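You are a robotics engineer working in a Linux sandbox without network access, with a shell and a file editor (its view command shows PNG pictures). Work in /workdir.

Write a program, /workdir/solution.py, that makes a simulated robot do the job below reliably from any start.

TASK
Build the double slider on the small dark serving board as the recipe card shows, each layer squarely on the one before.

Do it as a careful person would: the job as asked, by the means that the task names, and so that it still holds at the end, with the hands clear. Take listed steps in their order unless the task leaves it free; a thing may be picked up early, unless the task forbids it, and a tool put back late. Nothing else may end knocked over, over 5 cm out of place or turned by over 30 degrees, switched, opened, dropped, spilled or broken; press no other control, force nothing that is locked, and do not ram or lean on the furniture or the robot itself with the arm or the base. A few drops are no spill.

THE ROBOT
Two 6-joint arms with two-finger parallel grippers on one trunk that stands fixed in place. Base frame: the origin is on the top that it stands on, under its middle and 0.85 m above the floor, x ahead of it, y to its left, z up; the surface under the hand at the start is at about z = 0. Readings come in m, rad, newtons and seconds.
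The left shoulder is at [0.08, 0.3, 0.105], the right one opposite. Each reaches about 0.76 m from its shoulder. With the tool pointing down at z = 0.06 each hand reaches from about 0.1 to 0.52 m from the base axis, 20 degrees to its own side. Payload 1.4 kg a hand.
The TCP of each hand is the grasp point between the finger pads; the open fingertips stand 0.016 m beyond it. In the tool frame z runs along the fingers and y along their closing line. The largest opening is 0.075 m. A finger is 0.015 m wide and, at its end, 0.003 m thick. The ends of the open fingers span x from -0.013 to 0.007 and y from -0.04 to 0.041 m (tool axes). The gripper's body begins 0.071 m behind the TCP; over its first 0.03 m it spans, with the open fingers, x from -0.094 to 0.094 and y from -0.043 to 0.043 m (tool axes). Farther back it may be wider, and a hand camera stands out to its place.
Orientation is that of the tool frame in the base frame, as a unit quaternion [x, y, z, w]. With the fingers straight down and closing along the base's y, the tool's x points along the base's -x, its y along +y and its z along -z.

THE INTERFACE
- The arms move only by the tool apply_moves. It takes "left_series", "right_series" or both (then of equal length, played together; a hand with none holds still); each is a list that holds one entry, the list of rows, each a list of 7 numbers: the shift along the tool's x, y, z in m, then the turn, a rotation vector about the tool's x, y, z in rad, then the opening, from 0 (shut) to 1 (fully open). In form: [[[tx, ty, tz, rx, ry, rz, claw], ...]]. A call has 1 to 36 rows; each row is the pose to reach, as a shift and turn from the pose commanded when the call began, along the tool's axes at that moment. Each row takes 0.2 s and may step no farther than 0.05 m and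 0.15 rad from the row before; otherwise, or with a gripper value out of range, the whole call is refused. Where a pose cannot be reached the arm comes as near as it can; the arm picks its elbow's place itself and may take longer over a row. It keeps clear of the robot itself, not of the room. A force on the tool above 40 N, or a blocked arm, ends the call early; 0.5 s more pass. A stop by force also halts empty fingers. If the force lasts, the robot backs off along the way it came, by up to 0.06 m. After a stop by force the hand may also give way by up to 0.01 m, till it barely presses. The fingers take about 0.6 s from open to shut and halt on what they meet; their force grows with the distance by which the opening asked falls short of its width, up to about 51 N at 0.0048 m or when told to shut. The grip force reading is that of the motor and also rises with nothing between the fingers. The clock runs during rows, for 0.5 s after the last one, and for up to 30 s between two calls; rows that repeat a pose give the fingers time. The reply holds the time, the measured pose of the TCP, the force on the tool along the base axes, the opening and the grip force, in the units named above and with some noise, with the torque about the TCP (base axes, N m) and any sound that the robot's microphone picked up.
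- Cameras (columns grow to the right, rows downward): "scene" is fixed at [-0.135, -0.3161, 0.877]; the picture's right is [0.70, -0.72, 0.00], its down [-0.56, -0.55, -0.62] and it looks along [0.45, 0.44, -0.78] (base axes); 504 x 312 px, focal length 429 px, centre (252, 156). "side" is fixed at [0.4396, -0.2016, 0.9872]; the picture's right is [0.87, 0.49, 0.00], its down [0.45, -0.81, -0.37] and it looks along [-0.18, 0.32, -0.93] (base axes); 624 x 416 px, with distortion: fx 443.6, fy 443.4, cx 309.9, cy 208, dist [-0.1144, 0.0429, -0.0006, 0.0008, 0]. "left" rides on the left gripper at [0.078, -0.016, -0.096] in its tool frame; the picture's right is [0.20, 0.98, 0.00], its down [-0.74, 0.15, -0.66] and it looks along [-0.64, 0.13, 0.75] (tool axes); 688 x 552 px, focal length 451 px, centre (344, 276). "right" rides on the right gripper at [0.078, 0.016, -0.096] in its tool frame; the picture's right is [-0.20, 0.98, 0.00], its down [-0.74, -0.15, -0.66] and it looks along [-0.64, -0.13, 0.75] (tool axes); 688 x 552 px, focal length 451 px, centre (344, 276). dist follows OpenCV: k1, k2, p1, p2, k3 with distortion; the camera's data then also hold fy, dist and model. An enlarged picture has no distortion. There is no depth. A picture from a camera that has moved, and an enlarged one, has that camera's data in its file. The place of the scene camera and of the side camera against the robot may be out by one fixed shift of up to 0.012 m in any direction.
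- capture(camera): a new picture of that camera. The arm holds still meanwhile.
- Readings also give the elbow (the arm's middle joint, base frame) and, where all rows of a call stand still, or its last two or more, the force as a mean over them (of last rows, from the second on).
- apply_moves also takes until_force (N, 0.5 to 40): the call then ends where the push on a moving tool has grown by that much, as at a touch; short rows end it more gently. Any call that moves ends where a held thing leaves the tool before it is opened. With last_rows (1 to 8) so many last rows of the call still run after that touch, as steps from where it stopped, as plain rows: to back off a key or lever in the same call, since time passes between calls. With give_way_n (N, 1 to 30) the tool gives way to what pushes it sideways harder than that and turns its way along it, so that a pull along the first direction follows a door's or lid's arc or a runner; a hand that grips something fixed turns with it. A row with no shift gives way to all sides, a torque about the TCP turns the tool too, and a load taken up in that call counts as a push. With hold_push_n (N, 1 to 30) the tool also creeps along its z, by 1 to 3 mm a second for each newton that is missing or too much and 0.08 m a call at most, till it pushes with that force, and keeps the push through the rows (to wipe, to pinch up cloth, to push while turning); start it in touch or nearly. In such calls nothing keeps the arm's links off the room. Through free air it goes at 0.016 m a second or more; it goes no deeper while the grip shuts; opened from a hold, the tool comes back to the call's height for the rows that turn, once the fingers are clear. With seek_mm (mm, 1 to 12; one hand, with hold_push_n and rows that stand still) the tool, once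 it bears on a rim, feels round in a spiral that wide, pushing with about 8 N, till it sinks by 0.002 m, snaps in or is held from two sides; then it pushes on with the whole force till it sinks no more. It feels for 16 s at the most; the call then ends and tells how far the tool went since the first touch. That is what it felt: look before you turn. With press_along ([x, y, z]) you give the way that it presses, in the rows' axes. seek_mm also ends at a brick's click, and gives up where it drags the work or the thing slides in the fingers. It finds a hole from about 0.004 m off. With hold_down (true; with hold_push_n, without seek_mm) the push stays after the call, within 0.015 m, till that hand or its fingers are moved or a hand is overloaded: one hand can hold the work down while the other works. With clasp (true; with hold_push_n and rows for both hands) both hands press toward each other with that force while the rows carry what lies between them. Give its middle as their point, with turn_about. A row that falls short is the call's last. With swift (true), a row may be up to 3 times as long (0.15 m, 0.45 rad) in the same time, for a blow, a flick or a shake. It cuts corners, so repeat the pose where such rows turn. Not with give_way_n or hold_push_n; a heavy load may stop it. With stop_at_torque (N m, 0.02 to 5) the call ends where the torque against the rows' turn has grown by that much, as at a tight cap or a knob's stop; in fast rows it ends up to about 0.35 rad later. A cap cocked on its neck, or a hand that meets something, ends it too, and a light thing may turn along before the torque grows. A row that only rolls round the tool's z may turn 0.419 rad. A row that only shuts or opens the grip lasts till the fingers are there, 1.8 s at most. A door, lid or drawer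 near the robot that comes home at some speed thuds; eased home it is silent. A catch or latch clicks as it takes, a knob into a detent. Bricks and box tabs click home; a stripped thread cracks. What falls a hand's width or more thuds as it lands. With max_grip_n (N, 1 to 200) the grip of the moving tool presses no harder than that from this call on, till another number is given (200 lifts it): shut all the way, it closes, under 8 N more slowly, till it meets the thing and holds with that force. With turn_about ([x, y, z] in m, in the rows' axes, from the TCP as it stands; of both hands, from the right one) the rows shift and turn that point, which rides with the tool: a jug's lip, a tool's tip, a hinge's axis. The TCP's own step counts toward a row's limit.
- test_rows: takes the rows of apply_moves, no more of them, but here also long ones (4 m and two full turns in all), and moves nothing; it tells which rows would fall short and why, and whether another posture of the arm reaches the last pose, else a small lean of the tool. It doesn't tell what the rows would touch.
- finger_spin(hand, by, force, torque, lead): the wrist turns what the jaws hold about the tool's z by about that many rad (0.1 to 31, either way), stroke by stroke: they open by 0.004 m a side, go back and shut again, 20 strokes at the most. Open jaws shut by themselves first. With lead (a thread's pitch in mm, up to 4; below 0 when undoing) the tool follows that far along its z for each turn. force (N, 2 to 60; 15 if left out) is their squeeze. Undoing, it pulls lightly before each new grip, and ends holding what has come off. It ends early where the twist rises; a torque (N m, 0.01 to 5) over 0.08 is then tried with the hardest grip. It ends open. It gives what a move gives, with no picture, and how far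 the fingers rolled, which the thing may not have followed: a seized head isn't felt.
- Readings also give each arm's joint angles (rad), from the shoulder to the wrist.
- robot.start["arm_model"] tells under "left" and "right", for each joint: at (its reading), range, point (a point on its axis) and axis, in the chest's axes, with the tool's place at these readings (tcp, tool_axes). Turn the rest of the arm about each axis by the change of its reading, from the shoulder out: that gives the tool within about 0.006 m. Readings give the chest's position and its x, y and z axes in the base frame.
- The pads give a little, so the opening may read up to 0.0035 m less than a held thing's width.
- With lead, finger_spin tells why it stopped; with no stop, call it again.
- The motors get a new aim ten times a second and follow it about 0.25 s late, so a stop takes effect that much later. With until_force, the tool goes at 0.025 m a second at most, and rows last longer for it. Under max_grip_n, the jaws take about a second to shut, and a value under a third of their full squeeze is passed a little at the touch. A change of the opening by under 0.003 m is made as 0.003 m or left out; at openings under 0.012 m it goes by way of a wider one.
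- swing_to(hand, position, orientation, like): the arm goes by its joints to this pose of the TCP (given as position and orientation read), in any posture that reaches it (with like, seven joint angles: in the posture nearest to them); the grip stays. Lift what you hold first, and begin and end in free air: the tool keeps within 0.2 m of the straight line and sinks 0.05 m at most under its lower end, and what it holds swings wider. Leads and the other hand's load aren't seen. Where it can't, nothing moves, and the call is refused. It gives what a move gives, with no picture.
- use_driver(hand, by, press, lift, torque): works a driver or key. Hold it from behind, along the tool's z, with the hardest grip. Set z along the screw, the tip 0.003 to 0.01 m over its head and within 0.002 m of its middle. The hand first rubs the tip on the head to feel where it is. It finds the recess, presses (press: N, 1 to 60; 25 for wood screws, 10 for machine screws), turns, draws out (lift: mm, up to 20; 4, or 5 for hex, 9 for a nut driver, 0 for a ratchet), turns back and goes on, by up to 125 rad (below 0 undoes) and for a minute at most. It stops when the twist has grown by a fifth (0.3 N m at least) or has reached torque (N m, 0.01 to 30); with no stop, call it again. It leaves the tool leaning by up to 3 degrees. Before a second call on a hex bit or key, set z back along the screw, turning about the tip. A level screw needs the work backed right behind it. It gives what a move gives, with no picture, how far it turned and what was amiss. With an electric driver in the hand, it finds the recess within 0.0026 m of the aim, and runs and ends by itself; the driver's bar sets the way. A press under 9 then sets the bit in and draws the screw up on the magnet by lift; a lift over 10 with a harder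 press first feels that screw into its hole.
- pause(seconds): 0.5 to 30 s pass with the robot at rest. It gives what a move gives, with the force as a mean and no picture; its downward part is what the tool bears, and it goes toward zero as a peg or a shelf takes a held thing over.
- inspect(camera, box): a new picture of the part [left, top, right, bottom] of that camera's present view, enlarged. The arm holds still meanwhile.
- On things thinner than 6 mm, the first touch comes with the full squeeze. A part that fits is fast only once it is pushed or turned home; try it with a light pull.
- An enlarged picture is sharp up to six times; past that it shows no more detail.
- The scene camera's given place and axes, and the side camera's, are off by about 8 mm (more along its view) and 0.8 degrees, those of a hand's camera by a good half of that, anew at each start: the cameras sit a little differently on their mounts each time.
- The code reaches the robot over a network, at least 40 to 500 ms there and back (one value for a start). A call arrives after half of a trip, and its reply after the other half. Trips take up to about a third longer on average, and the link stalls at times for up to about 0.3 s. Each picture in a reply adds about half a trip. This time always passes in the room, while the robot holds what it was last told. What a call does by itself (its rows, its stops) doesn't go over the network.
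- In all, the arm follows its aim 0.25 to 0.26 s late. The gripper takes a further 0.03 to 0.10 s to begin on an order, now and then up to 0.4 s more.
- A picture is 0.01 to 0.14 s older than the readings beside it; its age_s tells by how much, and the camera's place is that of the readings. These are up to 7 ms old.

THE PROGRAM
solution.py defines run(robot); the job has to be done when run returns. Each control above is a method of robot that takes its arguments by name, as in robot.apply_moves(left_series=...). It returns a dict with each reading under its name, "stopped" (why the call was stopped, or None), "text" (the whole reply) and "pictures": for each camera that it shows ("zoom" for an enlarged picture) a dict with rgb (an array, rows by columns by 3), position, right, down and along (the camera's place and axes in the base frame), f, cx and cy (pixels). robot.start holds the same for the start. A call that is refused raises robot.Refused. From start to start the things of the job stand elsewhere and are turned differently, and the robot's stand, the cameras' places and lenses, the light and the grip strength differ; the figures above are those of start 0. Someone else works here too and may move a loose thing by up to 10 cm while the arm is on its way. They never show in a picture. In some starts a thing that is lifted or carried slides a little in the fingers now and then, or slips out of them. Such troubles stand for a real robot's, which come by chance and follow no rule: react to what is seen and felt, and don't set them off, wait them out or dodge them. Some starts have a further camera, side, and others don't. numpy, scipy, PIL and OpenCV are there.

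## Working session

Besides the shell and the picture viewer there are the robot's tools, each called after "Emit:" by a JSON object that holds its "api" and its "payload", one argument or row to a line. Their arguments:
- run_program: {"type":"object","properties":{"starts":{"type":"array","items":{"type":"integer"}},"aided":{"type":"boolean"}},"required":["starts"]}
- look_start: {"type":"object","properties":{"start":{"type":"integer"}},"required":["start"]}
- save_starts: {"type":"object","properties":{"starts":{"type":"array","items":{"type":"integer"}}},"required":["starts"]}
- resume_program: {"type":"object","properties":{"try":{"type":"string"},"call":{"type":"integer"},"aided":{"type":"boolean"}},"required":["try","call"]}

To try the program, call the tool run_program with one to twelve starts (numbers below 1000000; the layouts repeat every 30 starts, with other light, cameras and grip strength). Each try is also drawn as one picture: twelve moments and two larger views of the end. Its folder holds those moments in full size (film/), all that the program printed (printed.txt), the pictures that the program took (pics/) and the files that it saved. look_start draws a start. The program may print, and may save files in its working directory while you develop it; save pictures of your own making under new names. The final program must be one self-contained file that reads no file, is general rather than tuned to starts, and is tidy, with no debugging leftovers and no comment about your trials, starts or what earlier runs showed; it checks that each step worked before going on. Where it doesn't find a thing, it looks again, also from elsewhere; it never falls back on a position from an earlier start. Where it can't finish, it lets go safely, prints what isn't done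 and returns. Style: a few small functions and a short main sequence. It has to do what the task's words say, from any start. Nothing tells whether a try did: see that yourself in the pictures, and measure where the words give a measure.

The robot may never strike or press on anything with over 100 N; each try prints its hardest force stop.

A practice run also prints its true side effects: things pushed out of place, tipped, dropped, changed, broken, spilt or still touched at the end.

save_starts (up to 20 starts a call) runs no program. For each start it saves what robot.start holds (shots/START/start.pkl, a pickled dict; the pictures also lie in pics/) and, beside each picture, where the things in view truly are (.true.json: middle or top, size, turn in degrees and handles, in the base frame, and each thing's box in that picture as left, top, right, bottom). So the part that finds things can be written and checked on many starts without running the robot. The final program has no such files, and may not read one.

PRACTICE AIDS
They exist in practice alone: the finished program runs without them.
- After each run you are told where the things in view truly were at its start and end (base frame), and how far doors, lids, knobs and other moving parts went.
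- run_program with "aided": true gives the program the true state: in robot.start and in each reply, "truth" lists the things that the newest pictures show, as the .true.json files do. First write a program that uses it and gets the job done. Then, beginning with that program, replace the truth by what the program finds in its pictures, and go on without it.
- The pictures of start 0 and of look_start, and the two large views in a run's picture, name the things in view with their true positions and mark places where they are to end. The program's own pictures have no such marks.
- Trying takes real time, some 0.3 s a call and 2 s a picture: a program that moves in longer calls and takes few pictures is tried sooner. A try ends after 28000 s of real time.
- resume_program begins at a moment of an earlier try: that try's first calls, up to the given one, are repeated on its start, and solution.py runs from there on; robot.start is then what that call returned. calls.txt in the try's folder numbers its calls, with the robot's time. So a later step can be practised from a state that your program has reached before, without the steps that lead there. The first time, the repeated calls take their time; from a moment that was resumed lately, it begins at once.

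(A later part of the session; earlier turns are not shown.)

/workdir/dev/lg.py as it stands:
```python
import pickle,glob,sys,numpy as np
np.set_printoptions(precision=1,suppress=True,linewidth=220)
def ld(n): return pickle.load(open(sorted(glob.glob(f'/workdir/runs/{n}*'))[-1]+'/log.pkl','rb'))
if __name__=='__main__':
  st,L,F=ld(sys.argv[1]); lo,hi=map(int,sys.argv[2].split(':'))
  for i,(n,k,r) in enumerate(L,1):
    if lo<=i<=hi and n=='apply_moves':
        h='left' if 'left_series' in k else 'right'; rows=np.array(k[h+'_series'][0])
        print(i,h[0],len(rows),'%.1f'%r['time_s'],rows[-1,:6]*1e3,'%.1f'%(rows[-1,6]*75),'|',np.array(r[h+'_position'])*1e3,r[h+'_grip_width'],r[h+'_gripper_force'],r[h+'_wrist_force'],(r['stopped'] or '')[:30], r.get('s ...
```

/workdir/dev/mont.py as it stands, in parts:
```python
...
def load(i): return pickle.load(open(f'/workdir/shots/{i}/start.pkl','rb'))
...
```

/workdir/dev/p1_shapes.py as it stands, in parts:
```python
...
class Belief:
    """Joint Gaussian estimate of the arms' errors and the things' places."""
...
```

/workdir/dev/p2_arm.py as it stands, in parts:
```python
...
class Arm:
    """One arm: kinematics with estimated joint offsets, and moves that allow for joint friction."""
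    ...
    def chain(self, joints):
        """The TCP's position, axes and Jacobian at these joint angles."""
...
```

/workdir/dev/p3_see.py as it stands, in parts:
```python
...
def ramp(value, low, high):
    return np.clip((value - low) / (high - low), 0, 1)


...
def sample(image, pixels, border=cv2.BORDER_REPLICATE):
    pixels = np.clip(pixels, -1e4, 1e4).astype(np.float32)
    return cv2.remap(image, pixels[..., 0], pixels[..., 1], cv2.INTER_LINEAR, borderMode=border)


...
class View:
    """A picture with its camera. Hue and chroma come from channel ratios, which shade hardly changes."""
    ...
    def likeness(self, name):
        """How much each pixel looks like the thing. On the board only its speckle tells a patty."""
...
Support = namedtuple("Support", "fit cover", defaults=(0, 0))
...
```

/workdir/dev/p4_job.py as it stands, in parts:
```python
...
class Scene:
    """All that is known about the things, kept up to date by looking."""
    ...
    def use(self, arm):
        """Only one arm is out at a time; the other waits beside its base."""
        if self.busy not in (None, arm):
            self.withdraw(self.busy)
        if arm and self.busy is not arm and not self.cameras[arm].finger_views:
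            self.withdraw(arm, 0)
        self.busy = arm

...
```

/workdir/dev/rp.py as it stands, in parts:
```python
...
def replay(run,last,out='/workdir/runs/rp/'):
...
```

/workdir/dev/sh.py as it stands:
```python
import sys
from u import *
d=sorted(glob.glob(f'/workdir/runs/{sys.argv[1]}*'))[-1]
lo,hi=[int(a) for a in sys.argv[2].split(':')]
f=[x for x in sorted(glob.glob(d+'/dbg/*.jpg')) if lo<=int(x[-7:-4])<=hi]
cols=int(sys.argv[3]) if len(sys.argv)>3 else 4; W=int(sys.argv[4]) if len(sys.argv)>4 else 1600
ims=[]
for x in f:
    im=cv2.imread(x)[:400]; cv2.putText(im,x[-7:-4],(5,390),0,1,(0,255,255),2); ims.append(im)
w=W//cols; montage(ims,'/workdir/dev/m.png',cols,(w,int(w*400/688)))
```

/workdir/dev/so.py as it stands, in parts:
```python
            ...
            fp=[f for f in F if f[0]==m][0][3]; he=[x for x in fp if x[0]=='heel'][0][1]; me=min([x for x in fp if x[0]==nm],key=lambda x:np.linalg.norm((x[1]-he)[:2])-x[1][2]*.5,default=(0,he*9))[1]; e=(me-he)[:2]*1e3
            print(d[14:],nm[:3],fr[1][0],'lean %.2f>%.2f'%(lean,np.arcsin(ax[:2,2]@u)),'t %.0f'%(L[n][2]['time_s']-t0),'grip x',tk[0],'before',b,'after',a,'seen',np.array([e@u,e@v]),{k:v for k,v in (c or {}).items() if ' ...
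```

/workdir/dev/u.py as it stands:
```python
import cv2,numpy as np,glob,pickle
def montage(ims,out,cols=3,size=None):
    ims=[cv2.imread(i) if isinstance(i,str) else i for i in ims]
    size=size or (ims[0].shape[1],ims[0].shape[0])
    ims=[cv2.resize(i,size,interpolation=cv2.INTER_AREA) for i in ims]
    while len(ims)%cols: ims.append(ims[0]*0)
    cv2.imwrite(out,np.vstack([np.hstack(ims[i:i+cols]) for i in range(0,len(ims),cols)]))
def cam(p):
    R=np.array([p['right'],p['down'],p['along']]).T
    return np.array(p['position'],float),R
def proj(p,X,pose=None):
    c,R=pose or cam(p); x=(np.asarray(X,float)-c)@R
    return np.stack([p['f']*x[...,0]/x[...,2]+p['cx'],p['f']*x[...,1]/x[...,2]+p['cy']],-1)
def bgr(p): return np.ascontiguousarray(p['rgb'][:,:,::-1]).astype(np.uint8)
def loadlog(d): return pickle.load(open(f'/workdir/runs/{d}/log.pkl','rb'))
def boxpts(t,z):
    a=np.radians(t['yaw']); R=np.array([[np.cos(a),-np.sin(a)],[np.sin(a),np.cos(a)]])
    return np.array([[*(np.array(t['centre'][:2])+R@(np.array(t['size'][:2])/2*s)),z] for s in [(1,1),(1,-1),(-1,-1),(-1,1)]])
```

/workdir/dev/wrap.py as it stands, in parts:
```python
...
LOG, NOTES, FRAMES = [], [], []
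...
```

View /workdir/runs/036_start39/film.png

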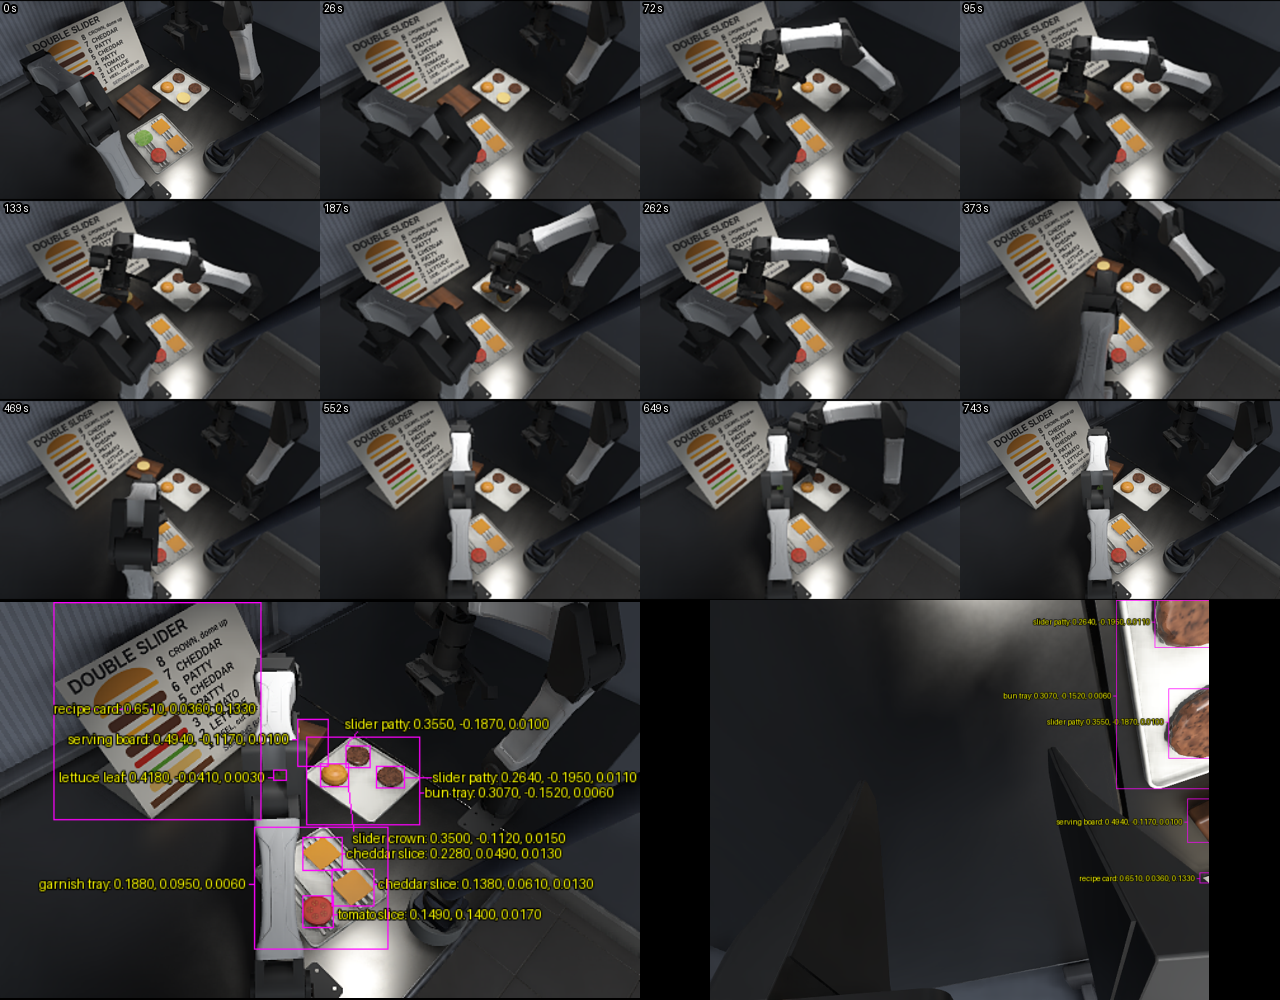

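```bash
cd /workdir/dev; python3 sh.py 036_start39 22:100 5 1700; grep "look" ../runs/036_start39/notes.txt | awk '$1>=22 && $1<=100' | cut -c1-120
```

```text
22   look r hee 1.00/0.73 cro 1.00/0.24 boa 0.81/0.28 pat 1.00/1.00 pat 0.95/0.75 che 1.00/0.15 tra 0.86/0.44 tra 1.00/0
24   look r hee 1.00/0.74 cro 0.79/0.34 boa 0.97/0.77 che 1.00/0.11 tra 1.00/0.05
28   look r hee 1.00/0.74 GONE-board 0.00/0.57
30   look r hee 1.00/0.73 cro 0.84/0.68 che 0.71/0.78 let 0.58/0.43 tra 0.92/0.16 tra 0.96/0.78 che 0.95/1.00 tom 0.96/1
32   look r hee 1.00/0.72 cro 1.00/1.00 pat 1.00/1.00 tra 1.00/0.42 boa 0.90/0.95
34   look r hee 1.00/0.72 boa 0.86/0.74
38   look r hee 1.00/0.73 boa 0.94/0.61 GONE-board 0.40/0.46
40   look r hee 0.98/0.72 boa 0.68/0.75
44   look r hee 1.00/0.72 boa 0.72/0.49
48   look r hee 0.68/0.74 boa 0.90/0.68
52   look r hee 1.00/0.74 boa 0.96/0.51
56   look r hee 1.00/0.74 boa 0.92/0.46 GONE-board 0.00/0.49
58   look r hee 1.00/0.74 boa 1.00/0.53
61   look r hee 1.00/0.73 boa 0.67/0.49
65   look r hee 1.00/0.73 boa 0.96/0.49
69   look r hee 0.98/0.73 boa 0.96/0.44
71   look r hee 1.00/0.73 boa 0.93/0.47
74   look r hee 0.63/0.75 boa 0.90/0.65
77   look r hee 1.00/0.75 boa 0.92/0.62
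79   look r hee 1.00/0.74 boa 1.00/0.55
83   look r hee 1.00/0.74 boa 0.94/0.70
87   look r hee 0.98/0.74 boa 0.90/0.65
90   look r hee 1.00/0.74 boa 0.97/0.47
94   look r hee 0.83/0.76 boa 0.91/0.68
98   look r hee 0.95/0.76 boa 0.82/0.71
```

View /workdir/dev/m.png

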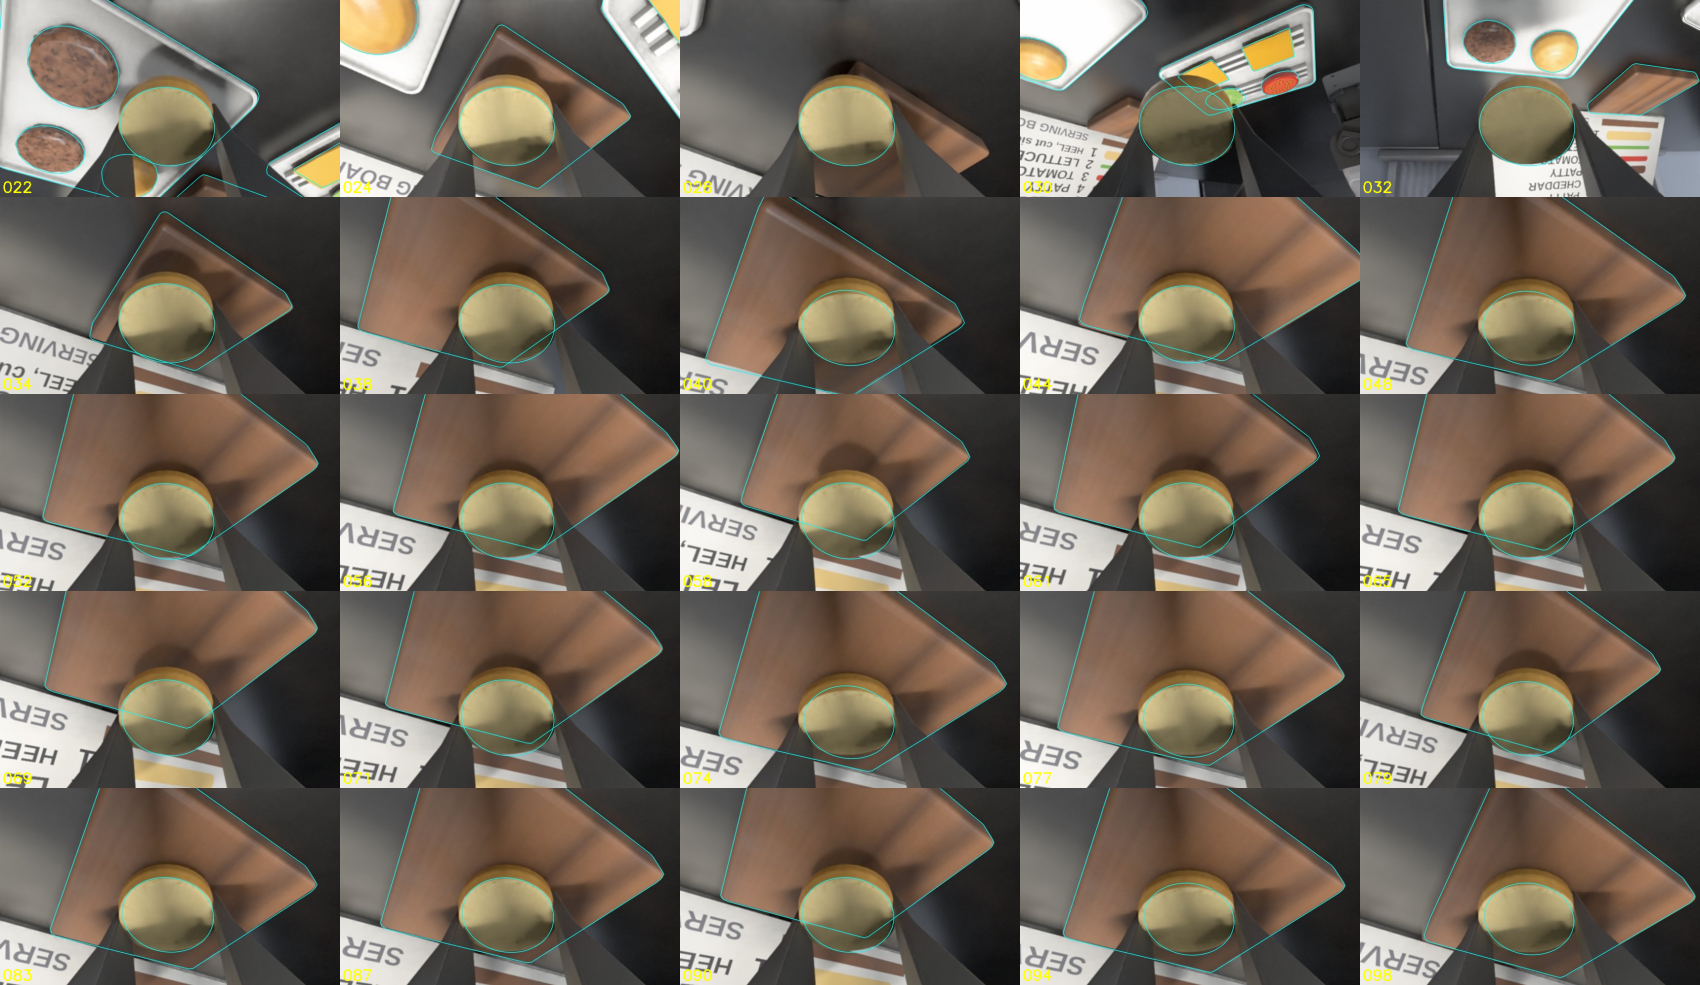

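```bash
cd /workdir/dev; cat > rb.py <<'E'
"""replay printing arm errors and board: rb.py RUN last first"""
import sys
import rp
from rp import *
np.set_printoptions(precision=0,suppress=True,linewidth=200)
old=Scene.look
def look(s,arm):
    r=old(s,arm)
    if len(LOG)>=int(sys.argv[3]):
        p=arm.pose
        print(len(LOG),arm.side[0],'err',s.belief.mean[arm.slot]*1e3,'tip',p.tip*1e3,'lean %.2f'%p.lean,'J',arm.joints*100,'board',s.board.position*1e3,'%.0f'%np.degrees(s.board.yaw),'L'*s.board.lost,'%.2f'%r.get(s.board,Support()).fit)
    return r
Scene.look=look
replay(sys.argv[1],int(sys.argv[2]))
E
python3 rb.py 036_start39 262 15; python3 - <<'E'
import pickle
st=pickle.load(open('/workdir/shots/9/start.pkl','rb')); print(st['arm_model']['right']['range'])
E
```

```text
15 r err [-5.  7. 17. 72. 23. 16. 23.  9.  0.] tip [ 240. -131.   60.] lean 0.05 J [ 80.  -5. 205. 101. 156.   3.] board [386.  32.   0.] 2  0.69
17 r err [-2.  3. 23. 70. 28. 24. 23. 10.  2.] tip [ 264. -107.   32.] lean 0.05 J [ 79.  10. 200.  89. 155.   1.] board [386.  31.   0.] 2  0.39
19 r err [-3.  2. 19. 75. 29. 25. 24. 10.  1.] tip [ 266. -107.    7.] lean 0.05 J [ 79.  14. 206.  79. 155.   1.] board [386.  31.   0.] 1  0.36
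22 r err [-1. -1. 24. 75. 29. 31. 25. 10.  0.] tip [ 244. -128.   49.] lean 0.05 J [ 79.  -3. 206.  96. 154.   1.] board [386.  30.   0.] 1  0.81
24 r err [-6. -4. 16. 76. 26. 19. 23.  7. -3.] tip [348. -10.  62.] lean 0.06 J [ 82.  57. 124. 117. 154.  -0.] board [385.  33.  -0.] 2  0.97
28 r err [-6. -4. 16. 76. 26. 19. 23.  7. -3.] tip [386.  32.  39.] lean 0.06 J [ 83.  87.  82. 130. 155.   0.] board [385.  33.  -0.] 2 L 0.00
30 r err [-7.  3. 25. 83. 25.  3. 22. 13.  2.] tip [173. -79. 143.] lean 0.51 J [120. -50. 209.  94. 160.   7.] board [385.  34.  -0.] 2 L 0.00
32 r err [-4. -4. 19. 76. 18.  9. 22.  9. -1.] tip [ 275. -182.  140.] lean 0.53 J [ 52. -54. 212.  94. 155.  -0.] board [426.  92.  -0.] 1  0.90
34 r err [-9.  5. 13. 75. 15.  2. 21.  7. -3.] tip [391.  49.  58.] lean 0.21 J [ 84.  75.  96. 114. 156.   1.] board [425.  93.  -0.] 1  0.86
38 r err [-10.  10.   2.  78.  15.   1.  20.   7.  -7.] tip [426.  92.  39.] lean 0.25 J [ 85. 116.  24. 140. 156.   2.] board [453.  84.   0.] 0  0.94
40 r err [ -9.   4. -16.  92.  16.   2.  21.   7. -10.] tip [422.  80.  20.] lean 0.18 J [ 83. 115.  36. 137. 155.   2.] board [453.  83.   0.] -0  0.68
44 r err [-12.   6. -25. 101.  21. -10.  20.   6. -16.] tip [459.  72.  32.] lean 0.29 J [ 79. 116.  28. 134. 157.   0.] board [452.  84.   0.] 1  0.72
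48 r err [-13.   3.  -4.  91.  19. -14.  23.  10. -11.] tip [444.  76.  22.] lean 0.23 J [ 81. 128.   6. 148. 156.   3.] board [452.  84.   0.] 1  0.90
52 r err [-12.  -0.   2.  91.  17. -10.  21.  10. -12.] tip [451.  82.  37.] lean 0.28 J [ 80. 120.  16. 140. 156.   3.] board [453.  84.   0.] 1  0.96
56 r err [-13.  -0.   4.  90.  19. -11.  21.  11. -13.] tip [451.  85.  39.] lean 0.29 J [ 80. 117.  22. 137. 156.   4.] board [444.  91.   0.] 1  0.92
58 r err [-11.   0.  10.  79.  12. -23.  19.  12. -10.] tip [430.  79.  65.] lean 0.27 J [ 82. 120.   6. 153. 156.   3.] board [445.  91.   0.] 2  1.00
61 r err [ 0.  3. 21. 69. 15. -9. 17. 12. -6.] tip [439.  95.  45.] lean 0.29 J [ 81. 115.  24. 136. 156.   3.] board [446.  91.   0.] 2  0.67
65 r err [  1.   4.  22.  67.  16. -10.  16.  12.  -6.] tip [444.  92.  40.] lean 0.30 J [ 80. 116.  24. 135. 156.   2.] board [446.  91.   0.] 2  0.96
69 r err [ -0.   4.  25.  65.  18. -12.  16.  11.  -5.] tip [450.  92.  55.] lean 0.33 J [ 80. 118.  15. 139. 156.   2.] board [446.  92.   0.] 2  0.96
71 r err [-0.  5. 27. 62. 20. -9. 17. 10. -5.] tip [447.  90.  43.] lean 0.30 J [ 80. 116.  22. 136. 156.   2.] board [445.  93.   0.] 2  0.93
74 r err [ -0.  -2.  35.  61.  18. -11.  19.  12.  -4.] tip [440.  88.  22.] lean 0.24 J [ 81. 129.   5. 146. 156.   2.] board [445.  92.   0.] 2  0.90
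77 r err [ -0.  -2.  35.  62.  17. -11.  19.  12.  -5.] tip [442.  90.  27.] lean 0.26 J [ 81. 128.   6. 145. 156.   2.] board [445.  92.   0.] 2  0.92
79 r err [  0.  -1.  35.  62.  19. -10.  20.  12.  -5.] tip [431.  79.  51.] lean 0.24 J [ 81. 123.   5. 153. 156.   2.] board [445.  92.   0.] 2  1.00
83 r err [  1.  -1.  36.  62.  17. -10.  18.  13.  -4.] tip [435.  82.  29.] lean 0.22 J [ 80. 125.  11. 147. 156.   2.] board [446.  92.   0.] 2  0.94
87 r err [ 1. -1. 36. 62. 16. -8. 18. 12. -4.] tip [441.  88.  27.] lean 0.25 J [ 80. 126.   8. 145. 156.   1.] board [446.  92.   0.] 2  0.90
90 r err [ 1. -0. 36. 63. 16. -8. 18. 13. -3.] tip [446.  93.  46.] lean 0.30 J [ 80. 122.  11. 142. 156.   2.] board [446.  92.   0.] 2  0.97
94 r err [ 1. -9. 37. 66. 16. -8. 20. 14. -4.] tip [438.  85.  22.] lean 0.22 J [ 80. 130.   5. 148. 156.   2.] board [446.  92.   0.] 2  0.91
98 r err [  6. -15.  65.  51.  19.  -4.  22.  12.  -2.] tip [438.  73.  24.] lean 0.19 J [ 79. 113.  37. 135. 157.  -0.] board [446.  94.   0.] 1  0.82
103 r err [15.  7. 53. 37. 21.  8. 26.  3.  8.] tip [ 201. -179.  137.] lean 0.20 J [ 79. -44. 202. 127. 157.   4.] board [447.  92.   0.] 2  0.00
106 r err [16.  6. 45. 49. 22.  9. 29.  6.  7.] tip [ 243. -139.   55.] lean 0.31 J [ 78. -33. 229.  78. 157.   5.] board [447.  93.   0.] 2  0.30
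110 r err [15.  7. 45. 52. 25.  9. 29.  8.  8.] tip [ 268. -116.   23.] lean 0.32 J [ 77. -17. 231.  58. 157.   5.] board [447.  93.   0.] 1  0.30
114 r err [14.  6. 45. 54. 25.  9. 29.  8.  7.] tip [ 271. -113.   32.] lean 0.36 J [ 77. -21. 230.  58. 157.   4.] board [447.  93.   0.] 1  0.29
118 r err [14.  6. 43. 57. 25. 10. 29.  8.  6.] tip [ 272. -112.   11.] lean 0.36 J [ 77. -16. 236.  48. 157.   4.] board [447.  93.   0.] 1  0.28
122 r err [14.  6. 43. 57. 26. 10. 29.  9.  6.] tip [ 272. -112.   11.] lean 0.36 J [ 77. -17. 236.  49. 157.   4.] board [447.  93.   0.] 1  0.28
125 r err [13.  6. 37. 60. 28. 13. 28.  7.  5.] tip [ 240. -142.   64.] lean 0.28 J [ 78. -34. 226.  83. 156.   5.] board [447.  93.   0.] 1  0.31
129 r err [14.  4. 36. 62. 29. 13. 28.  8.  5.] tip [ 264. -119.   29.] lean 0.26 J [ 77. -14. 225.  66. 156.   4.] board [447.  93.   0.] 1  0.38
132 r err [13.  4. 37. 62. 29. 12. 29.  7.  5.] tip [ 270. -114.   29.] lean 0.30 J [ 77. -14. 225.  63. 156.   4.] board [447.  94.   0.] 1  0.28
136 r err [13.  4. 35. 63. 29. 13. 28.  8.  4.] tip [ 272. -112.    9.] lean 0.31 J [ 77. -12. 232.  53. 156.   4.] board [447.  94.   0.] 1  0.56
139 r err [13.  5. 34. 63. 27. 13. 28.  7.  4.] tip [ 245. -137.   51.] lean 0.28 J [ 77. -30. 228.  77. 156.   5.] board [447.  94.   0.] 1  0.33
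141 r err [13.  5. 32. 61. 29. 13. 27.  6.  3.] tip [404.  52.  57.] lean 0.28 J [ 81.  68. 108. 100. 155.   3.] board [424.  96.   0.] 2  0.80
143 r err [14.  6. 32. 60. 28. 13. 27.  6.  2.] tip [388.  59.  51.] lean 0.30 J [ 85.  63. 118.  93. 155.   2.] board [424.  96.   0.] 2  0.76
147 r err [37. 15. 16. 64. 34. 30. 25. -0.  0.] tip [414. 102.  29.] lean 0.29 J [ 85.  95.  70. 110. 155.   2.] board [421.  98.  -0.] 2  0.92
151 r err [37. 15. 18. 64. 35. 30. 25.  0.  1.] tip [421.  97.  40.] lean 0.29 J [ 83.  98.  61. 117. 155.   1.] board [430.  95.  -0.] 2  0.89
153 r err [45. 20.  2. 71. 50. 64. 31. -3.  0.] tip [400.  58.  58.] lean 0.31 J [ 82.  66. 111.  97. 155.   1.] board [426.  96.  -0.] 0  0.82
157 r err [66. 29. -9. 76. 52. 81. 31. -9. -0.] tip [424. 104.  42.] lean 0.32 J [ 83.  98.  60. 114. 154.  -2.] board [424.  98.  -0.] 0  0.93
161 r err [ 65.  30. -11.  77.  50.  78.  28.  -8.  -0.] tip [422. 100.  37.] lean 0.29 J [ 82. 103.  53. 120. 154.  -3.] board [425.  97.  -0.] 0  0.73
165 r err [ 67.  31. -11.  79.  47.  81.  27.  -7.  -0.] tip [426. 103.  43.] lean 0.31 J [ 81. 104.  48. 121. 154.  -3.] board [426.  97.  -0.] 0  0.72
169 r err [ 67.  31. -11.  81.  47.  82.  27.  -6.   0.] tip [428. 103.  46.] lean 0.32 J [ 81. 104.  47. 121. 154.  -3.] board [426.  96.  -0.] -0  0.93
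173 r err [ 69.  31. -12.  82.  49.  83.  28.  -7.   1.] tip [428.  97.  31.] lean 0.29 J [ 80. 101.  58. 116. 154.  -4.] board [426.  97.  -0.] -0  0.77
177 r err [ 68.  32. -12.  83.  51.  82.  29.  -7.   1.] tip [431. 100.  34.] lean 0.31 J [ 81. 100.  60. 113. 154.  -4.] board [425.  97.  -0.] -0  0.96
179 r err [ 72.  36. -24.  87.  68. 114.  35.  -9.   1.] tip [397.  62.  62.] lean 0.31 J [ 82.  66. 110.  98. 153.  -2.] board [423.  98.  -0.] -1  0.87
183 r err [ 80.  41. -30.  90.  68. 127.  33. -11.   2.] tip [421. 100.  38.] lean 0.29 J [ 82.  99.  59. 117. 152.  -5.] board [422.  98.  -0.] -1  0.95
187 r err [ 82.  42. -32.  92.  68. 128.  33. -12.   1.] tip [424. 102.  40.] lean 0.30 J [ 82. 102.  54. 119. 152.  -7.] board [423.  98.  -0.] -2  0.91
191 r err [ 85.  40. -34.  92.  62. 130.  32. -12.  -2.] tip [426. 101.  45.] lean 0.31 J [ 81. 104.  46. 123. 153.  -7.] board [424.  98.  -0.] -2  0.70
195 r err [ 85.  41. -34.  93.  63. 128.  31. -11.  -0.] tip [423. 100.  39.] lean 0.29 J [ 81. 106.  45. 124. 153.  -7.] board [424.  97.  -0.] -2  0.91
199 r err [ 85.  41. -33.  92.  64. 127.  32. -12.   0.] tip [427. 101.  25.] lean 0.29 J [ 81. 104.  56. 116. 153.  -7.] board [424.  98.  -0.] -2  0.82
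202 r err [ 85.  38. -34.  91.  66. 126.  31. -13.   0.] tip [416.  86.  20.] lean 0.21 J [ 81. 112.  41. 131. 153.  -7.] board [424.  98.  -0.] -1  0.62
206 l err [ -2.  -4. -17.  35.   8.  55.   3.   4.  -6.] tip [250. 170.  57.] lean 0.14 J [  69.  -14.  214.  104.  145. -107.] board [423.  99.  -0.] -1  0.00
210 l err [ -3.   0. -20.  36.   9.  56.   2.   3.  -6.] tip [240. 136.  23.] lean 0.13 J [ 82.  -4. 219.  88. 146. -90.] board [423.  99.  -0.] -1  0.00
214 l err [ -2.  -1. -19.  36.  11.  58.   2.   3.  -6.] tip [240. 135.  25.] lean 0.14 J [ 82.  -4. 219.  89. 145. -91.] board [423.  99.  -0.] -1  0.00
218 l err [ -1.  -1. -18.  37.  13.  60.   2.   3.  -6.] tip [240. 132.  27.] lean 0.15 J [ 81.  -5. 218.  89. 145. -92.] board [423.  99.  -0.] -1  0.00
221 l err [ -1.  -1. -18.  37.  14.  60.   2.   4.  -6.] tip [241. 132.  17.] lean 0.15 J [ 82.  -3. 221.  85. 144. -92.] board [423.  99.  -0.] -1  0.00
229 l err [ -3.   2. -16.  31.   9.  57.   2.   3.  -5.] tip [242. 162.  55.] lean 0.15 J [  72.  -14.  215.  103.  144. -102.] board [423.  99.  -0.] -1  0.00
231 l err [ -3.   2. -16.  31.   9.  57.   2.   3.  -5.] tip [378. 124.  63.] lean 0.16 J [ 53.  36. 156. 104. 158.  -5.] board [423.  99.  -0.] -1 L 0.00
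233 l err [ -3.   2. -16.  31.   9.  57.   2.   3.  -5.] tip [254. 263. 144.] lean 0.54 J [ 21. -65. 218. 106. 156.  -5.] board [423.  99.  -0.] -1 L 0.00
235 l err [ -0.   1. -17.  38.   9.  56.   3.   5.  -5.] tip [191. 158. 138.] lean 0.51 J [ 87. -63. 218. 106. 158.  -4.] board [423.  99.  -0.] -1 L 0.00
239 l err [ 13.  -6. -14.  43.   4.  63.   7.   6.  -5.] tip [290. 160. 143.] lean 0.54 J [ 57. -38. 205.  90. 158.  -4.] board [422. 100.  -0.] -1 L 0.00
241 l err [  8. -11. -10.  47.   8.  65.   8.   4.  -5.] tip [210.  77. 142.] lean 0.54 J [103. -36. 204.  90. 160.  -3.] board [422. 100.  -0.] -1 L 0.00
243 l err [  9. -14.  -9.  49.   5.  66.   9.   4.  -5.] tip [296. 170. 144.] lean 0.55 J [ 52. -39. 205.  90. 157.  -4.] board [422. 100.  -0.] -1 L 0.00
245 l err [  9. -15.  -8.  50.   7.  66.  10.   3.  -5.] tip [207.  76. 142.] lean 0.54 J [104. -37. 205.  89. 160.  -3.] board [422. 100.  -0.] -1 L 0.00
250 l err [ -3. -22.  -9.  53.  -5.  53.   9.  -1.  -8.] tip [198. 168. 115.] lean 0.10 J [ 79. -25. 200. 127. 158.  -2.] board [422.  99.  -0.] -1 L 0.00
252 l err [ -6. -12. -13.  42.  -7.  50.   7.   2.  -7.] tip [240. 205. 143.] lean 0.51 J [ 53. -59. 214. 107. 159.  -4.] board [423.  99.  -0.] -1 L 0.00
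255 r err [ 91.  38. -35.  91.  66. 126.  31. -14.   0.] tip [ 596. -319.   24.] lean 0.17 J [-10. 118.  28. 142. 153.   0.] board [423.  99.  -0.] -1 L 0.00
259 r err [ 91.  38. -35.  91.  66. 126.  31. -14.   0.] tip [ 584. -320.    2.] lean 0.10 J [-10. 116.  41. 138. 154.   1.] board [423.  99.  -0.] -1 L 0.00
[[-2.58309, 3.01942], [-1.53589, 2.05949], [0.0, 0.0], [0.03491, 3.05433], [-1.53589, 1.53589], [0.03491, 3.10669], [-2.05949, 2.05949]]
```

```bash
cd /workdir/dev; python3 sh.py 036_start39 141:231 5 1700; python3 - <<'E'
from rp import *
import pickle
st=pickle.load(open('/workdir/shots/9/start.pkl','rb'))
class R: start=st
a=Arm(R(),'right',Belief())
for j3 in np.arange(0,1.3,.1):
    q=a.home.copy(); q[2]=j3
    t,ax,J=a.chain(q)
    print('%.1f'%j3, '%.5f'%np.linalg.det(J))
print(a.pivots,a.tcp)
E
```

```text
0.0 0.00403
0.1 0.00257
0.2 0.00080
0.3 -0.00125
0.4 -0.00352
0.5 -0.00594
0.6 -0.00844
0.7 -0.01096
0.8 -0.01340
0.9 -0.01571
1.0 -0.01780
1.1 -0.01962
1.2 -0.02111
[[ 0.1 -0.3  0.1]
 [ 0.1 -0.3  0.1]
 [ 0.2 -0.3  0.3]
 [ 0.4 -0.3  0.4]
 [ 0.5 -0.3  0.3]
 [ 0.4 -0.3  0.3]] [ 0.4 -0.3  0.1]
```

View /workdir/dev/m.png

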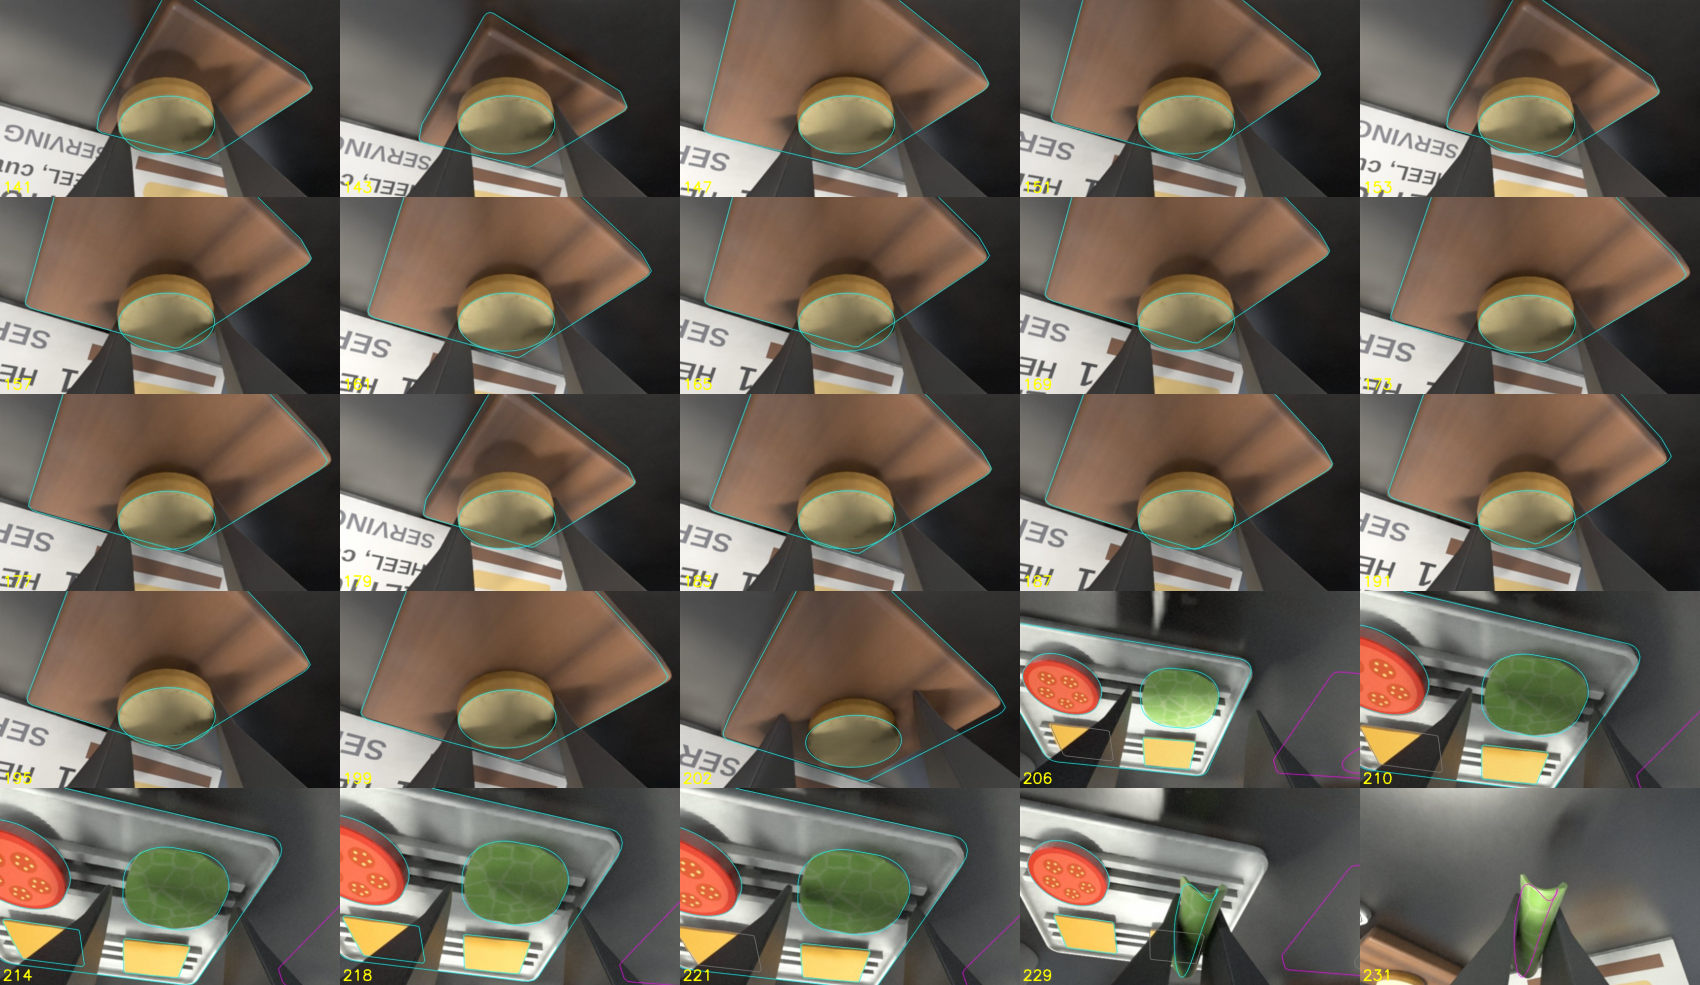

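```bash
cd /workdir/dev; cat lg.py | head -20; cat lk.py | head -20; python3 - <<'E'
from lg import *
import cv2
st,L,F=ld('036_start39')
ims=[]
for n,box in((143,(180,0,600,250)),(179,(180,0,600,250)),(34,(180,0,600,250)),(40,(150,0,570,250))):
    r=L[n-1][2]['pictures']['right']['rgb']
    c=r[box[1]:box[3],box[0]:box[2],::-1]
    ims.append(cv2.resize((255*(c/255.)**.7).astype('uint8'),None,fx=2,fy=2))
cv2.imwrite('m.png',np.vstack([np.hstack(ims[:2]),np.hstack(ims[2:])]))
E
```

```text
import pickle,glob,sys,numpy as np
np.set_printoptions(precision=1,suppress=True,linewidth=220)
def ld(n): return pickle.load(open(sorted(glob.glob(f'/workdir/runs/{n}*'))[-1]+'/log.pkl','rb'))
if __name__=='__main__':
  st,L,F=ld(sys.argv[1]); lo,hi=map(int,sys.argv[2].split(':'))
  for i,(n,k,r) in enumerate(L,1):
    if lo<=i<=hi and n=='apply_moves':
        h='left' if 'left_series' in k else 'right'; rows=np.array(k[h+'_series'][0])
        print(i,h[0],len(rows),'%.1f'%r['time_s'],rows[-1,:6]*1e3,'%.1f'%(rows[-1,6]*75),'|',np.array(r[h+'_position'])*1e3,r[h+'_grip_width'],r[h+'_gripper_force'],r[h+'_wrist_force'],(r['stopped'] or '')[:30], r.get('sound',''))
"""lk.py RUN n name[,name] : picture, hue, chroma, likeness"""
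from rp import *
from u import montage
st,L,F=ld(sys.argv[1]); ims=[]
for n in map(int,sys.argv[2].split(',')):
    r=L[n-1][2]; v=View(list(r['pictures'].values())[0])
    ims+=[(255*(np.clip(v.rgb[:,:,::-1],0,255)/255)**.7).astype(np.uint8), cv2.applyColorMap(np.clip(v.hue*2,0,255).astype(np.uint8),cv2.COLORMAP_TURBO), cv2.applyColorMap(np.clip(v.chroma*255,0,255).astype(np.uint8),cv2.COLORMAP_TURBO)]
    ims.append(np.dstack([(255*np.clip(v.likeness(k),0,1)).astype(np.uint8) for k in (sys.argv[3].split(',')*3)[:3]]))
montage([i[:400] for i in ims],'m.png',2,(760,442))
```

View /workdir/dev/m.png

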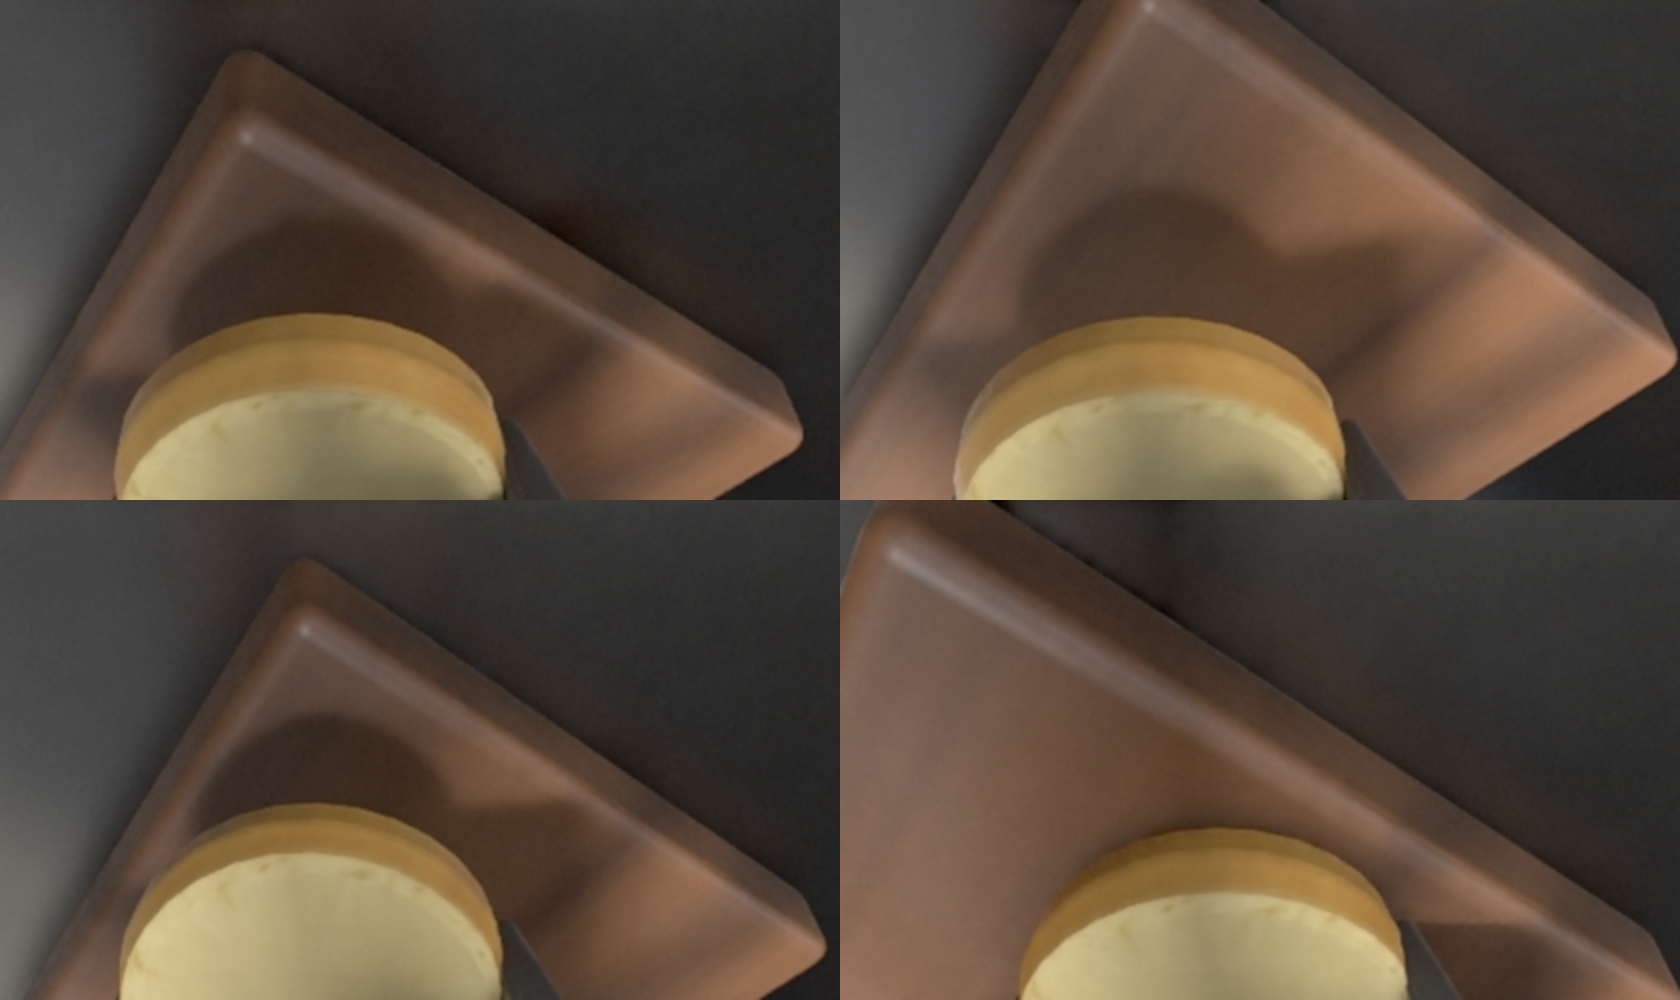

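```bash
cd /workdir/dev; cat > pf.py <<'E'
from rp import *
import matplotlib; matplotlib.use('Agg')
import matplotlib.pyplot as plt
st,L,F=ld('036_start39')
cases=[(143,(180+200,72),(.5,-.86)),(143,(180+290,122),(.5,-.86)),(143,(180+60,115),(-.86,-.5)),(179,(180+240,75),(.6,-.8)),(179,(180+55,100),(-.86,-.5)),(34,(180+250,90),(.55,-.83)),(34,(180+90,125),(-.86,-.5)),(40,(150+230,95),(.52,-.85))]
fig,ax=plt.subplots(4,4,figsize=(17,10))
for i,(n,p,d) in enumerate(cases):
    v=View(L[n-1][2]['pictures']['right']); s=np.arange(-40,41)
    line=(np.array(p)+s[:,None]*np.array(d))[None]
    rgb=sample(v.rgb,line)[0]; a=ax[i//4*2,i%4]; b=ax[i//4*2+1,i%4]
    for k,c in enumerate('rgb'): a.plot(s,rgb[:,k],c)
    a.plot(s,rgb[:,0]-rgb[:,2],'k'); a.set_title(str(n))
    like=sample(v.likeness('board'),line)[0]; ch=sample(v.chroma,line)[0]
    b.plot(s,like,s,ch,s,like*(.4+.6*ramp(ch,.2,.42)),s,sample(v.hue,line)[0]/100); b.set_ylim(-.1,1.1)
plt.tight_layout(); plt.savefig('m.png',dpi=90)
E
python3 pf.py
```

```text
Traceback (most recent call last):
  File "/workdir/dev/pf.py", line 2, in <module>
    import matplotlib; matplotlib.use('Agg')
    ^^^^^^^^^^^^^^^^^
ModuleNotFoundError: No module named 'matplotlib'
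```

```bash
cd /workdir/dev; cat > pf.py <<'E'
from rp import *
st,L,F=ld('036_start39')
cases=[(143,(180+200,72),(.5,-.86)),(143,(180+290,122),(.5,-.86)),(143,(180+60,115),(-.86,-.5)),(179,(180+240,75),(.6,-.8)),(179,(180+55,100),(-.86,-.5)),(34,(180+250,90),(.55,-.83)),(34,(180+90,125),(-.86,-.5)),(40,(150+230,95),(.52,-.85))]
im=np.full((880,1640,3),255,np.uint8)
def pl(x0,y0,v,c): cv2.polylines(im,[np.c_[x0+np.arange(len(v))*5,y0+210-v*200].astype(np.int32)],False,c,1,cv2.LINE_AA)
for i,(n,p,d) in enumerate(cases):
    v=View(L[n-1][2]['pictures']['right']); s=np.arange(-40,41)
    line=(np.array(p)+s[:,None]*np.array(d))[None]
    rgb=sample(v.rgb,line)[0]; x,y=i%4*410,i//4*440
    for k,c in enumerate([(0,0,255),(0,160,0),(255,0,0)]): pl(x,y,rgb[:,k]/80,c)
    pl(x,y,(rgb[:,0]-rgb[:,2])/80,(0,0,0)); pl(x,y,0*s,(150,150,150)); pl(x,y+220,0*s,(150,150,150))
    like=sample(v.likeness('board'),line)[0]; ch=sample(v.chroma,line)[0]
    pl(x,y+220,like*(.4+.6*ramp(ch,.2,.42)),(0,0,255)); pl(x,y+220,ch,(255,0,0)); pl(x,y+220,np.clip(sample(v.hue,line)[0]/100,0,1),(0,160,0))
cv2.imwrite('m.png',im)
E
python3 pf.py
```

```text
(no output)
```

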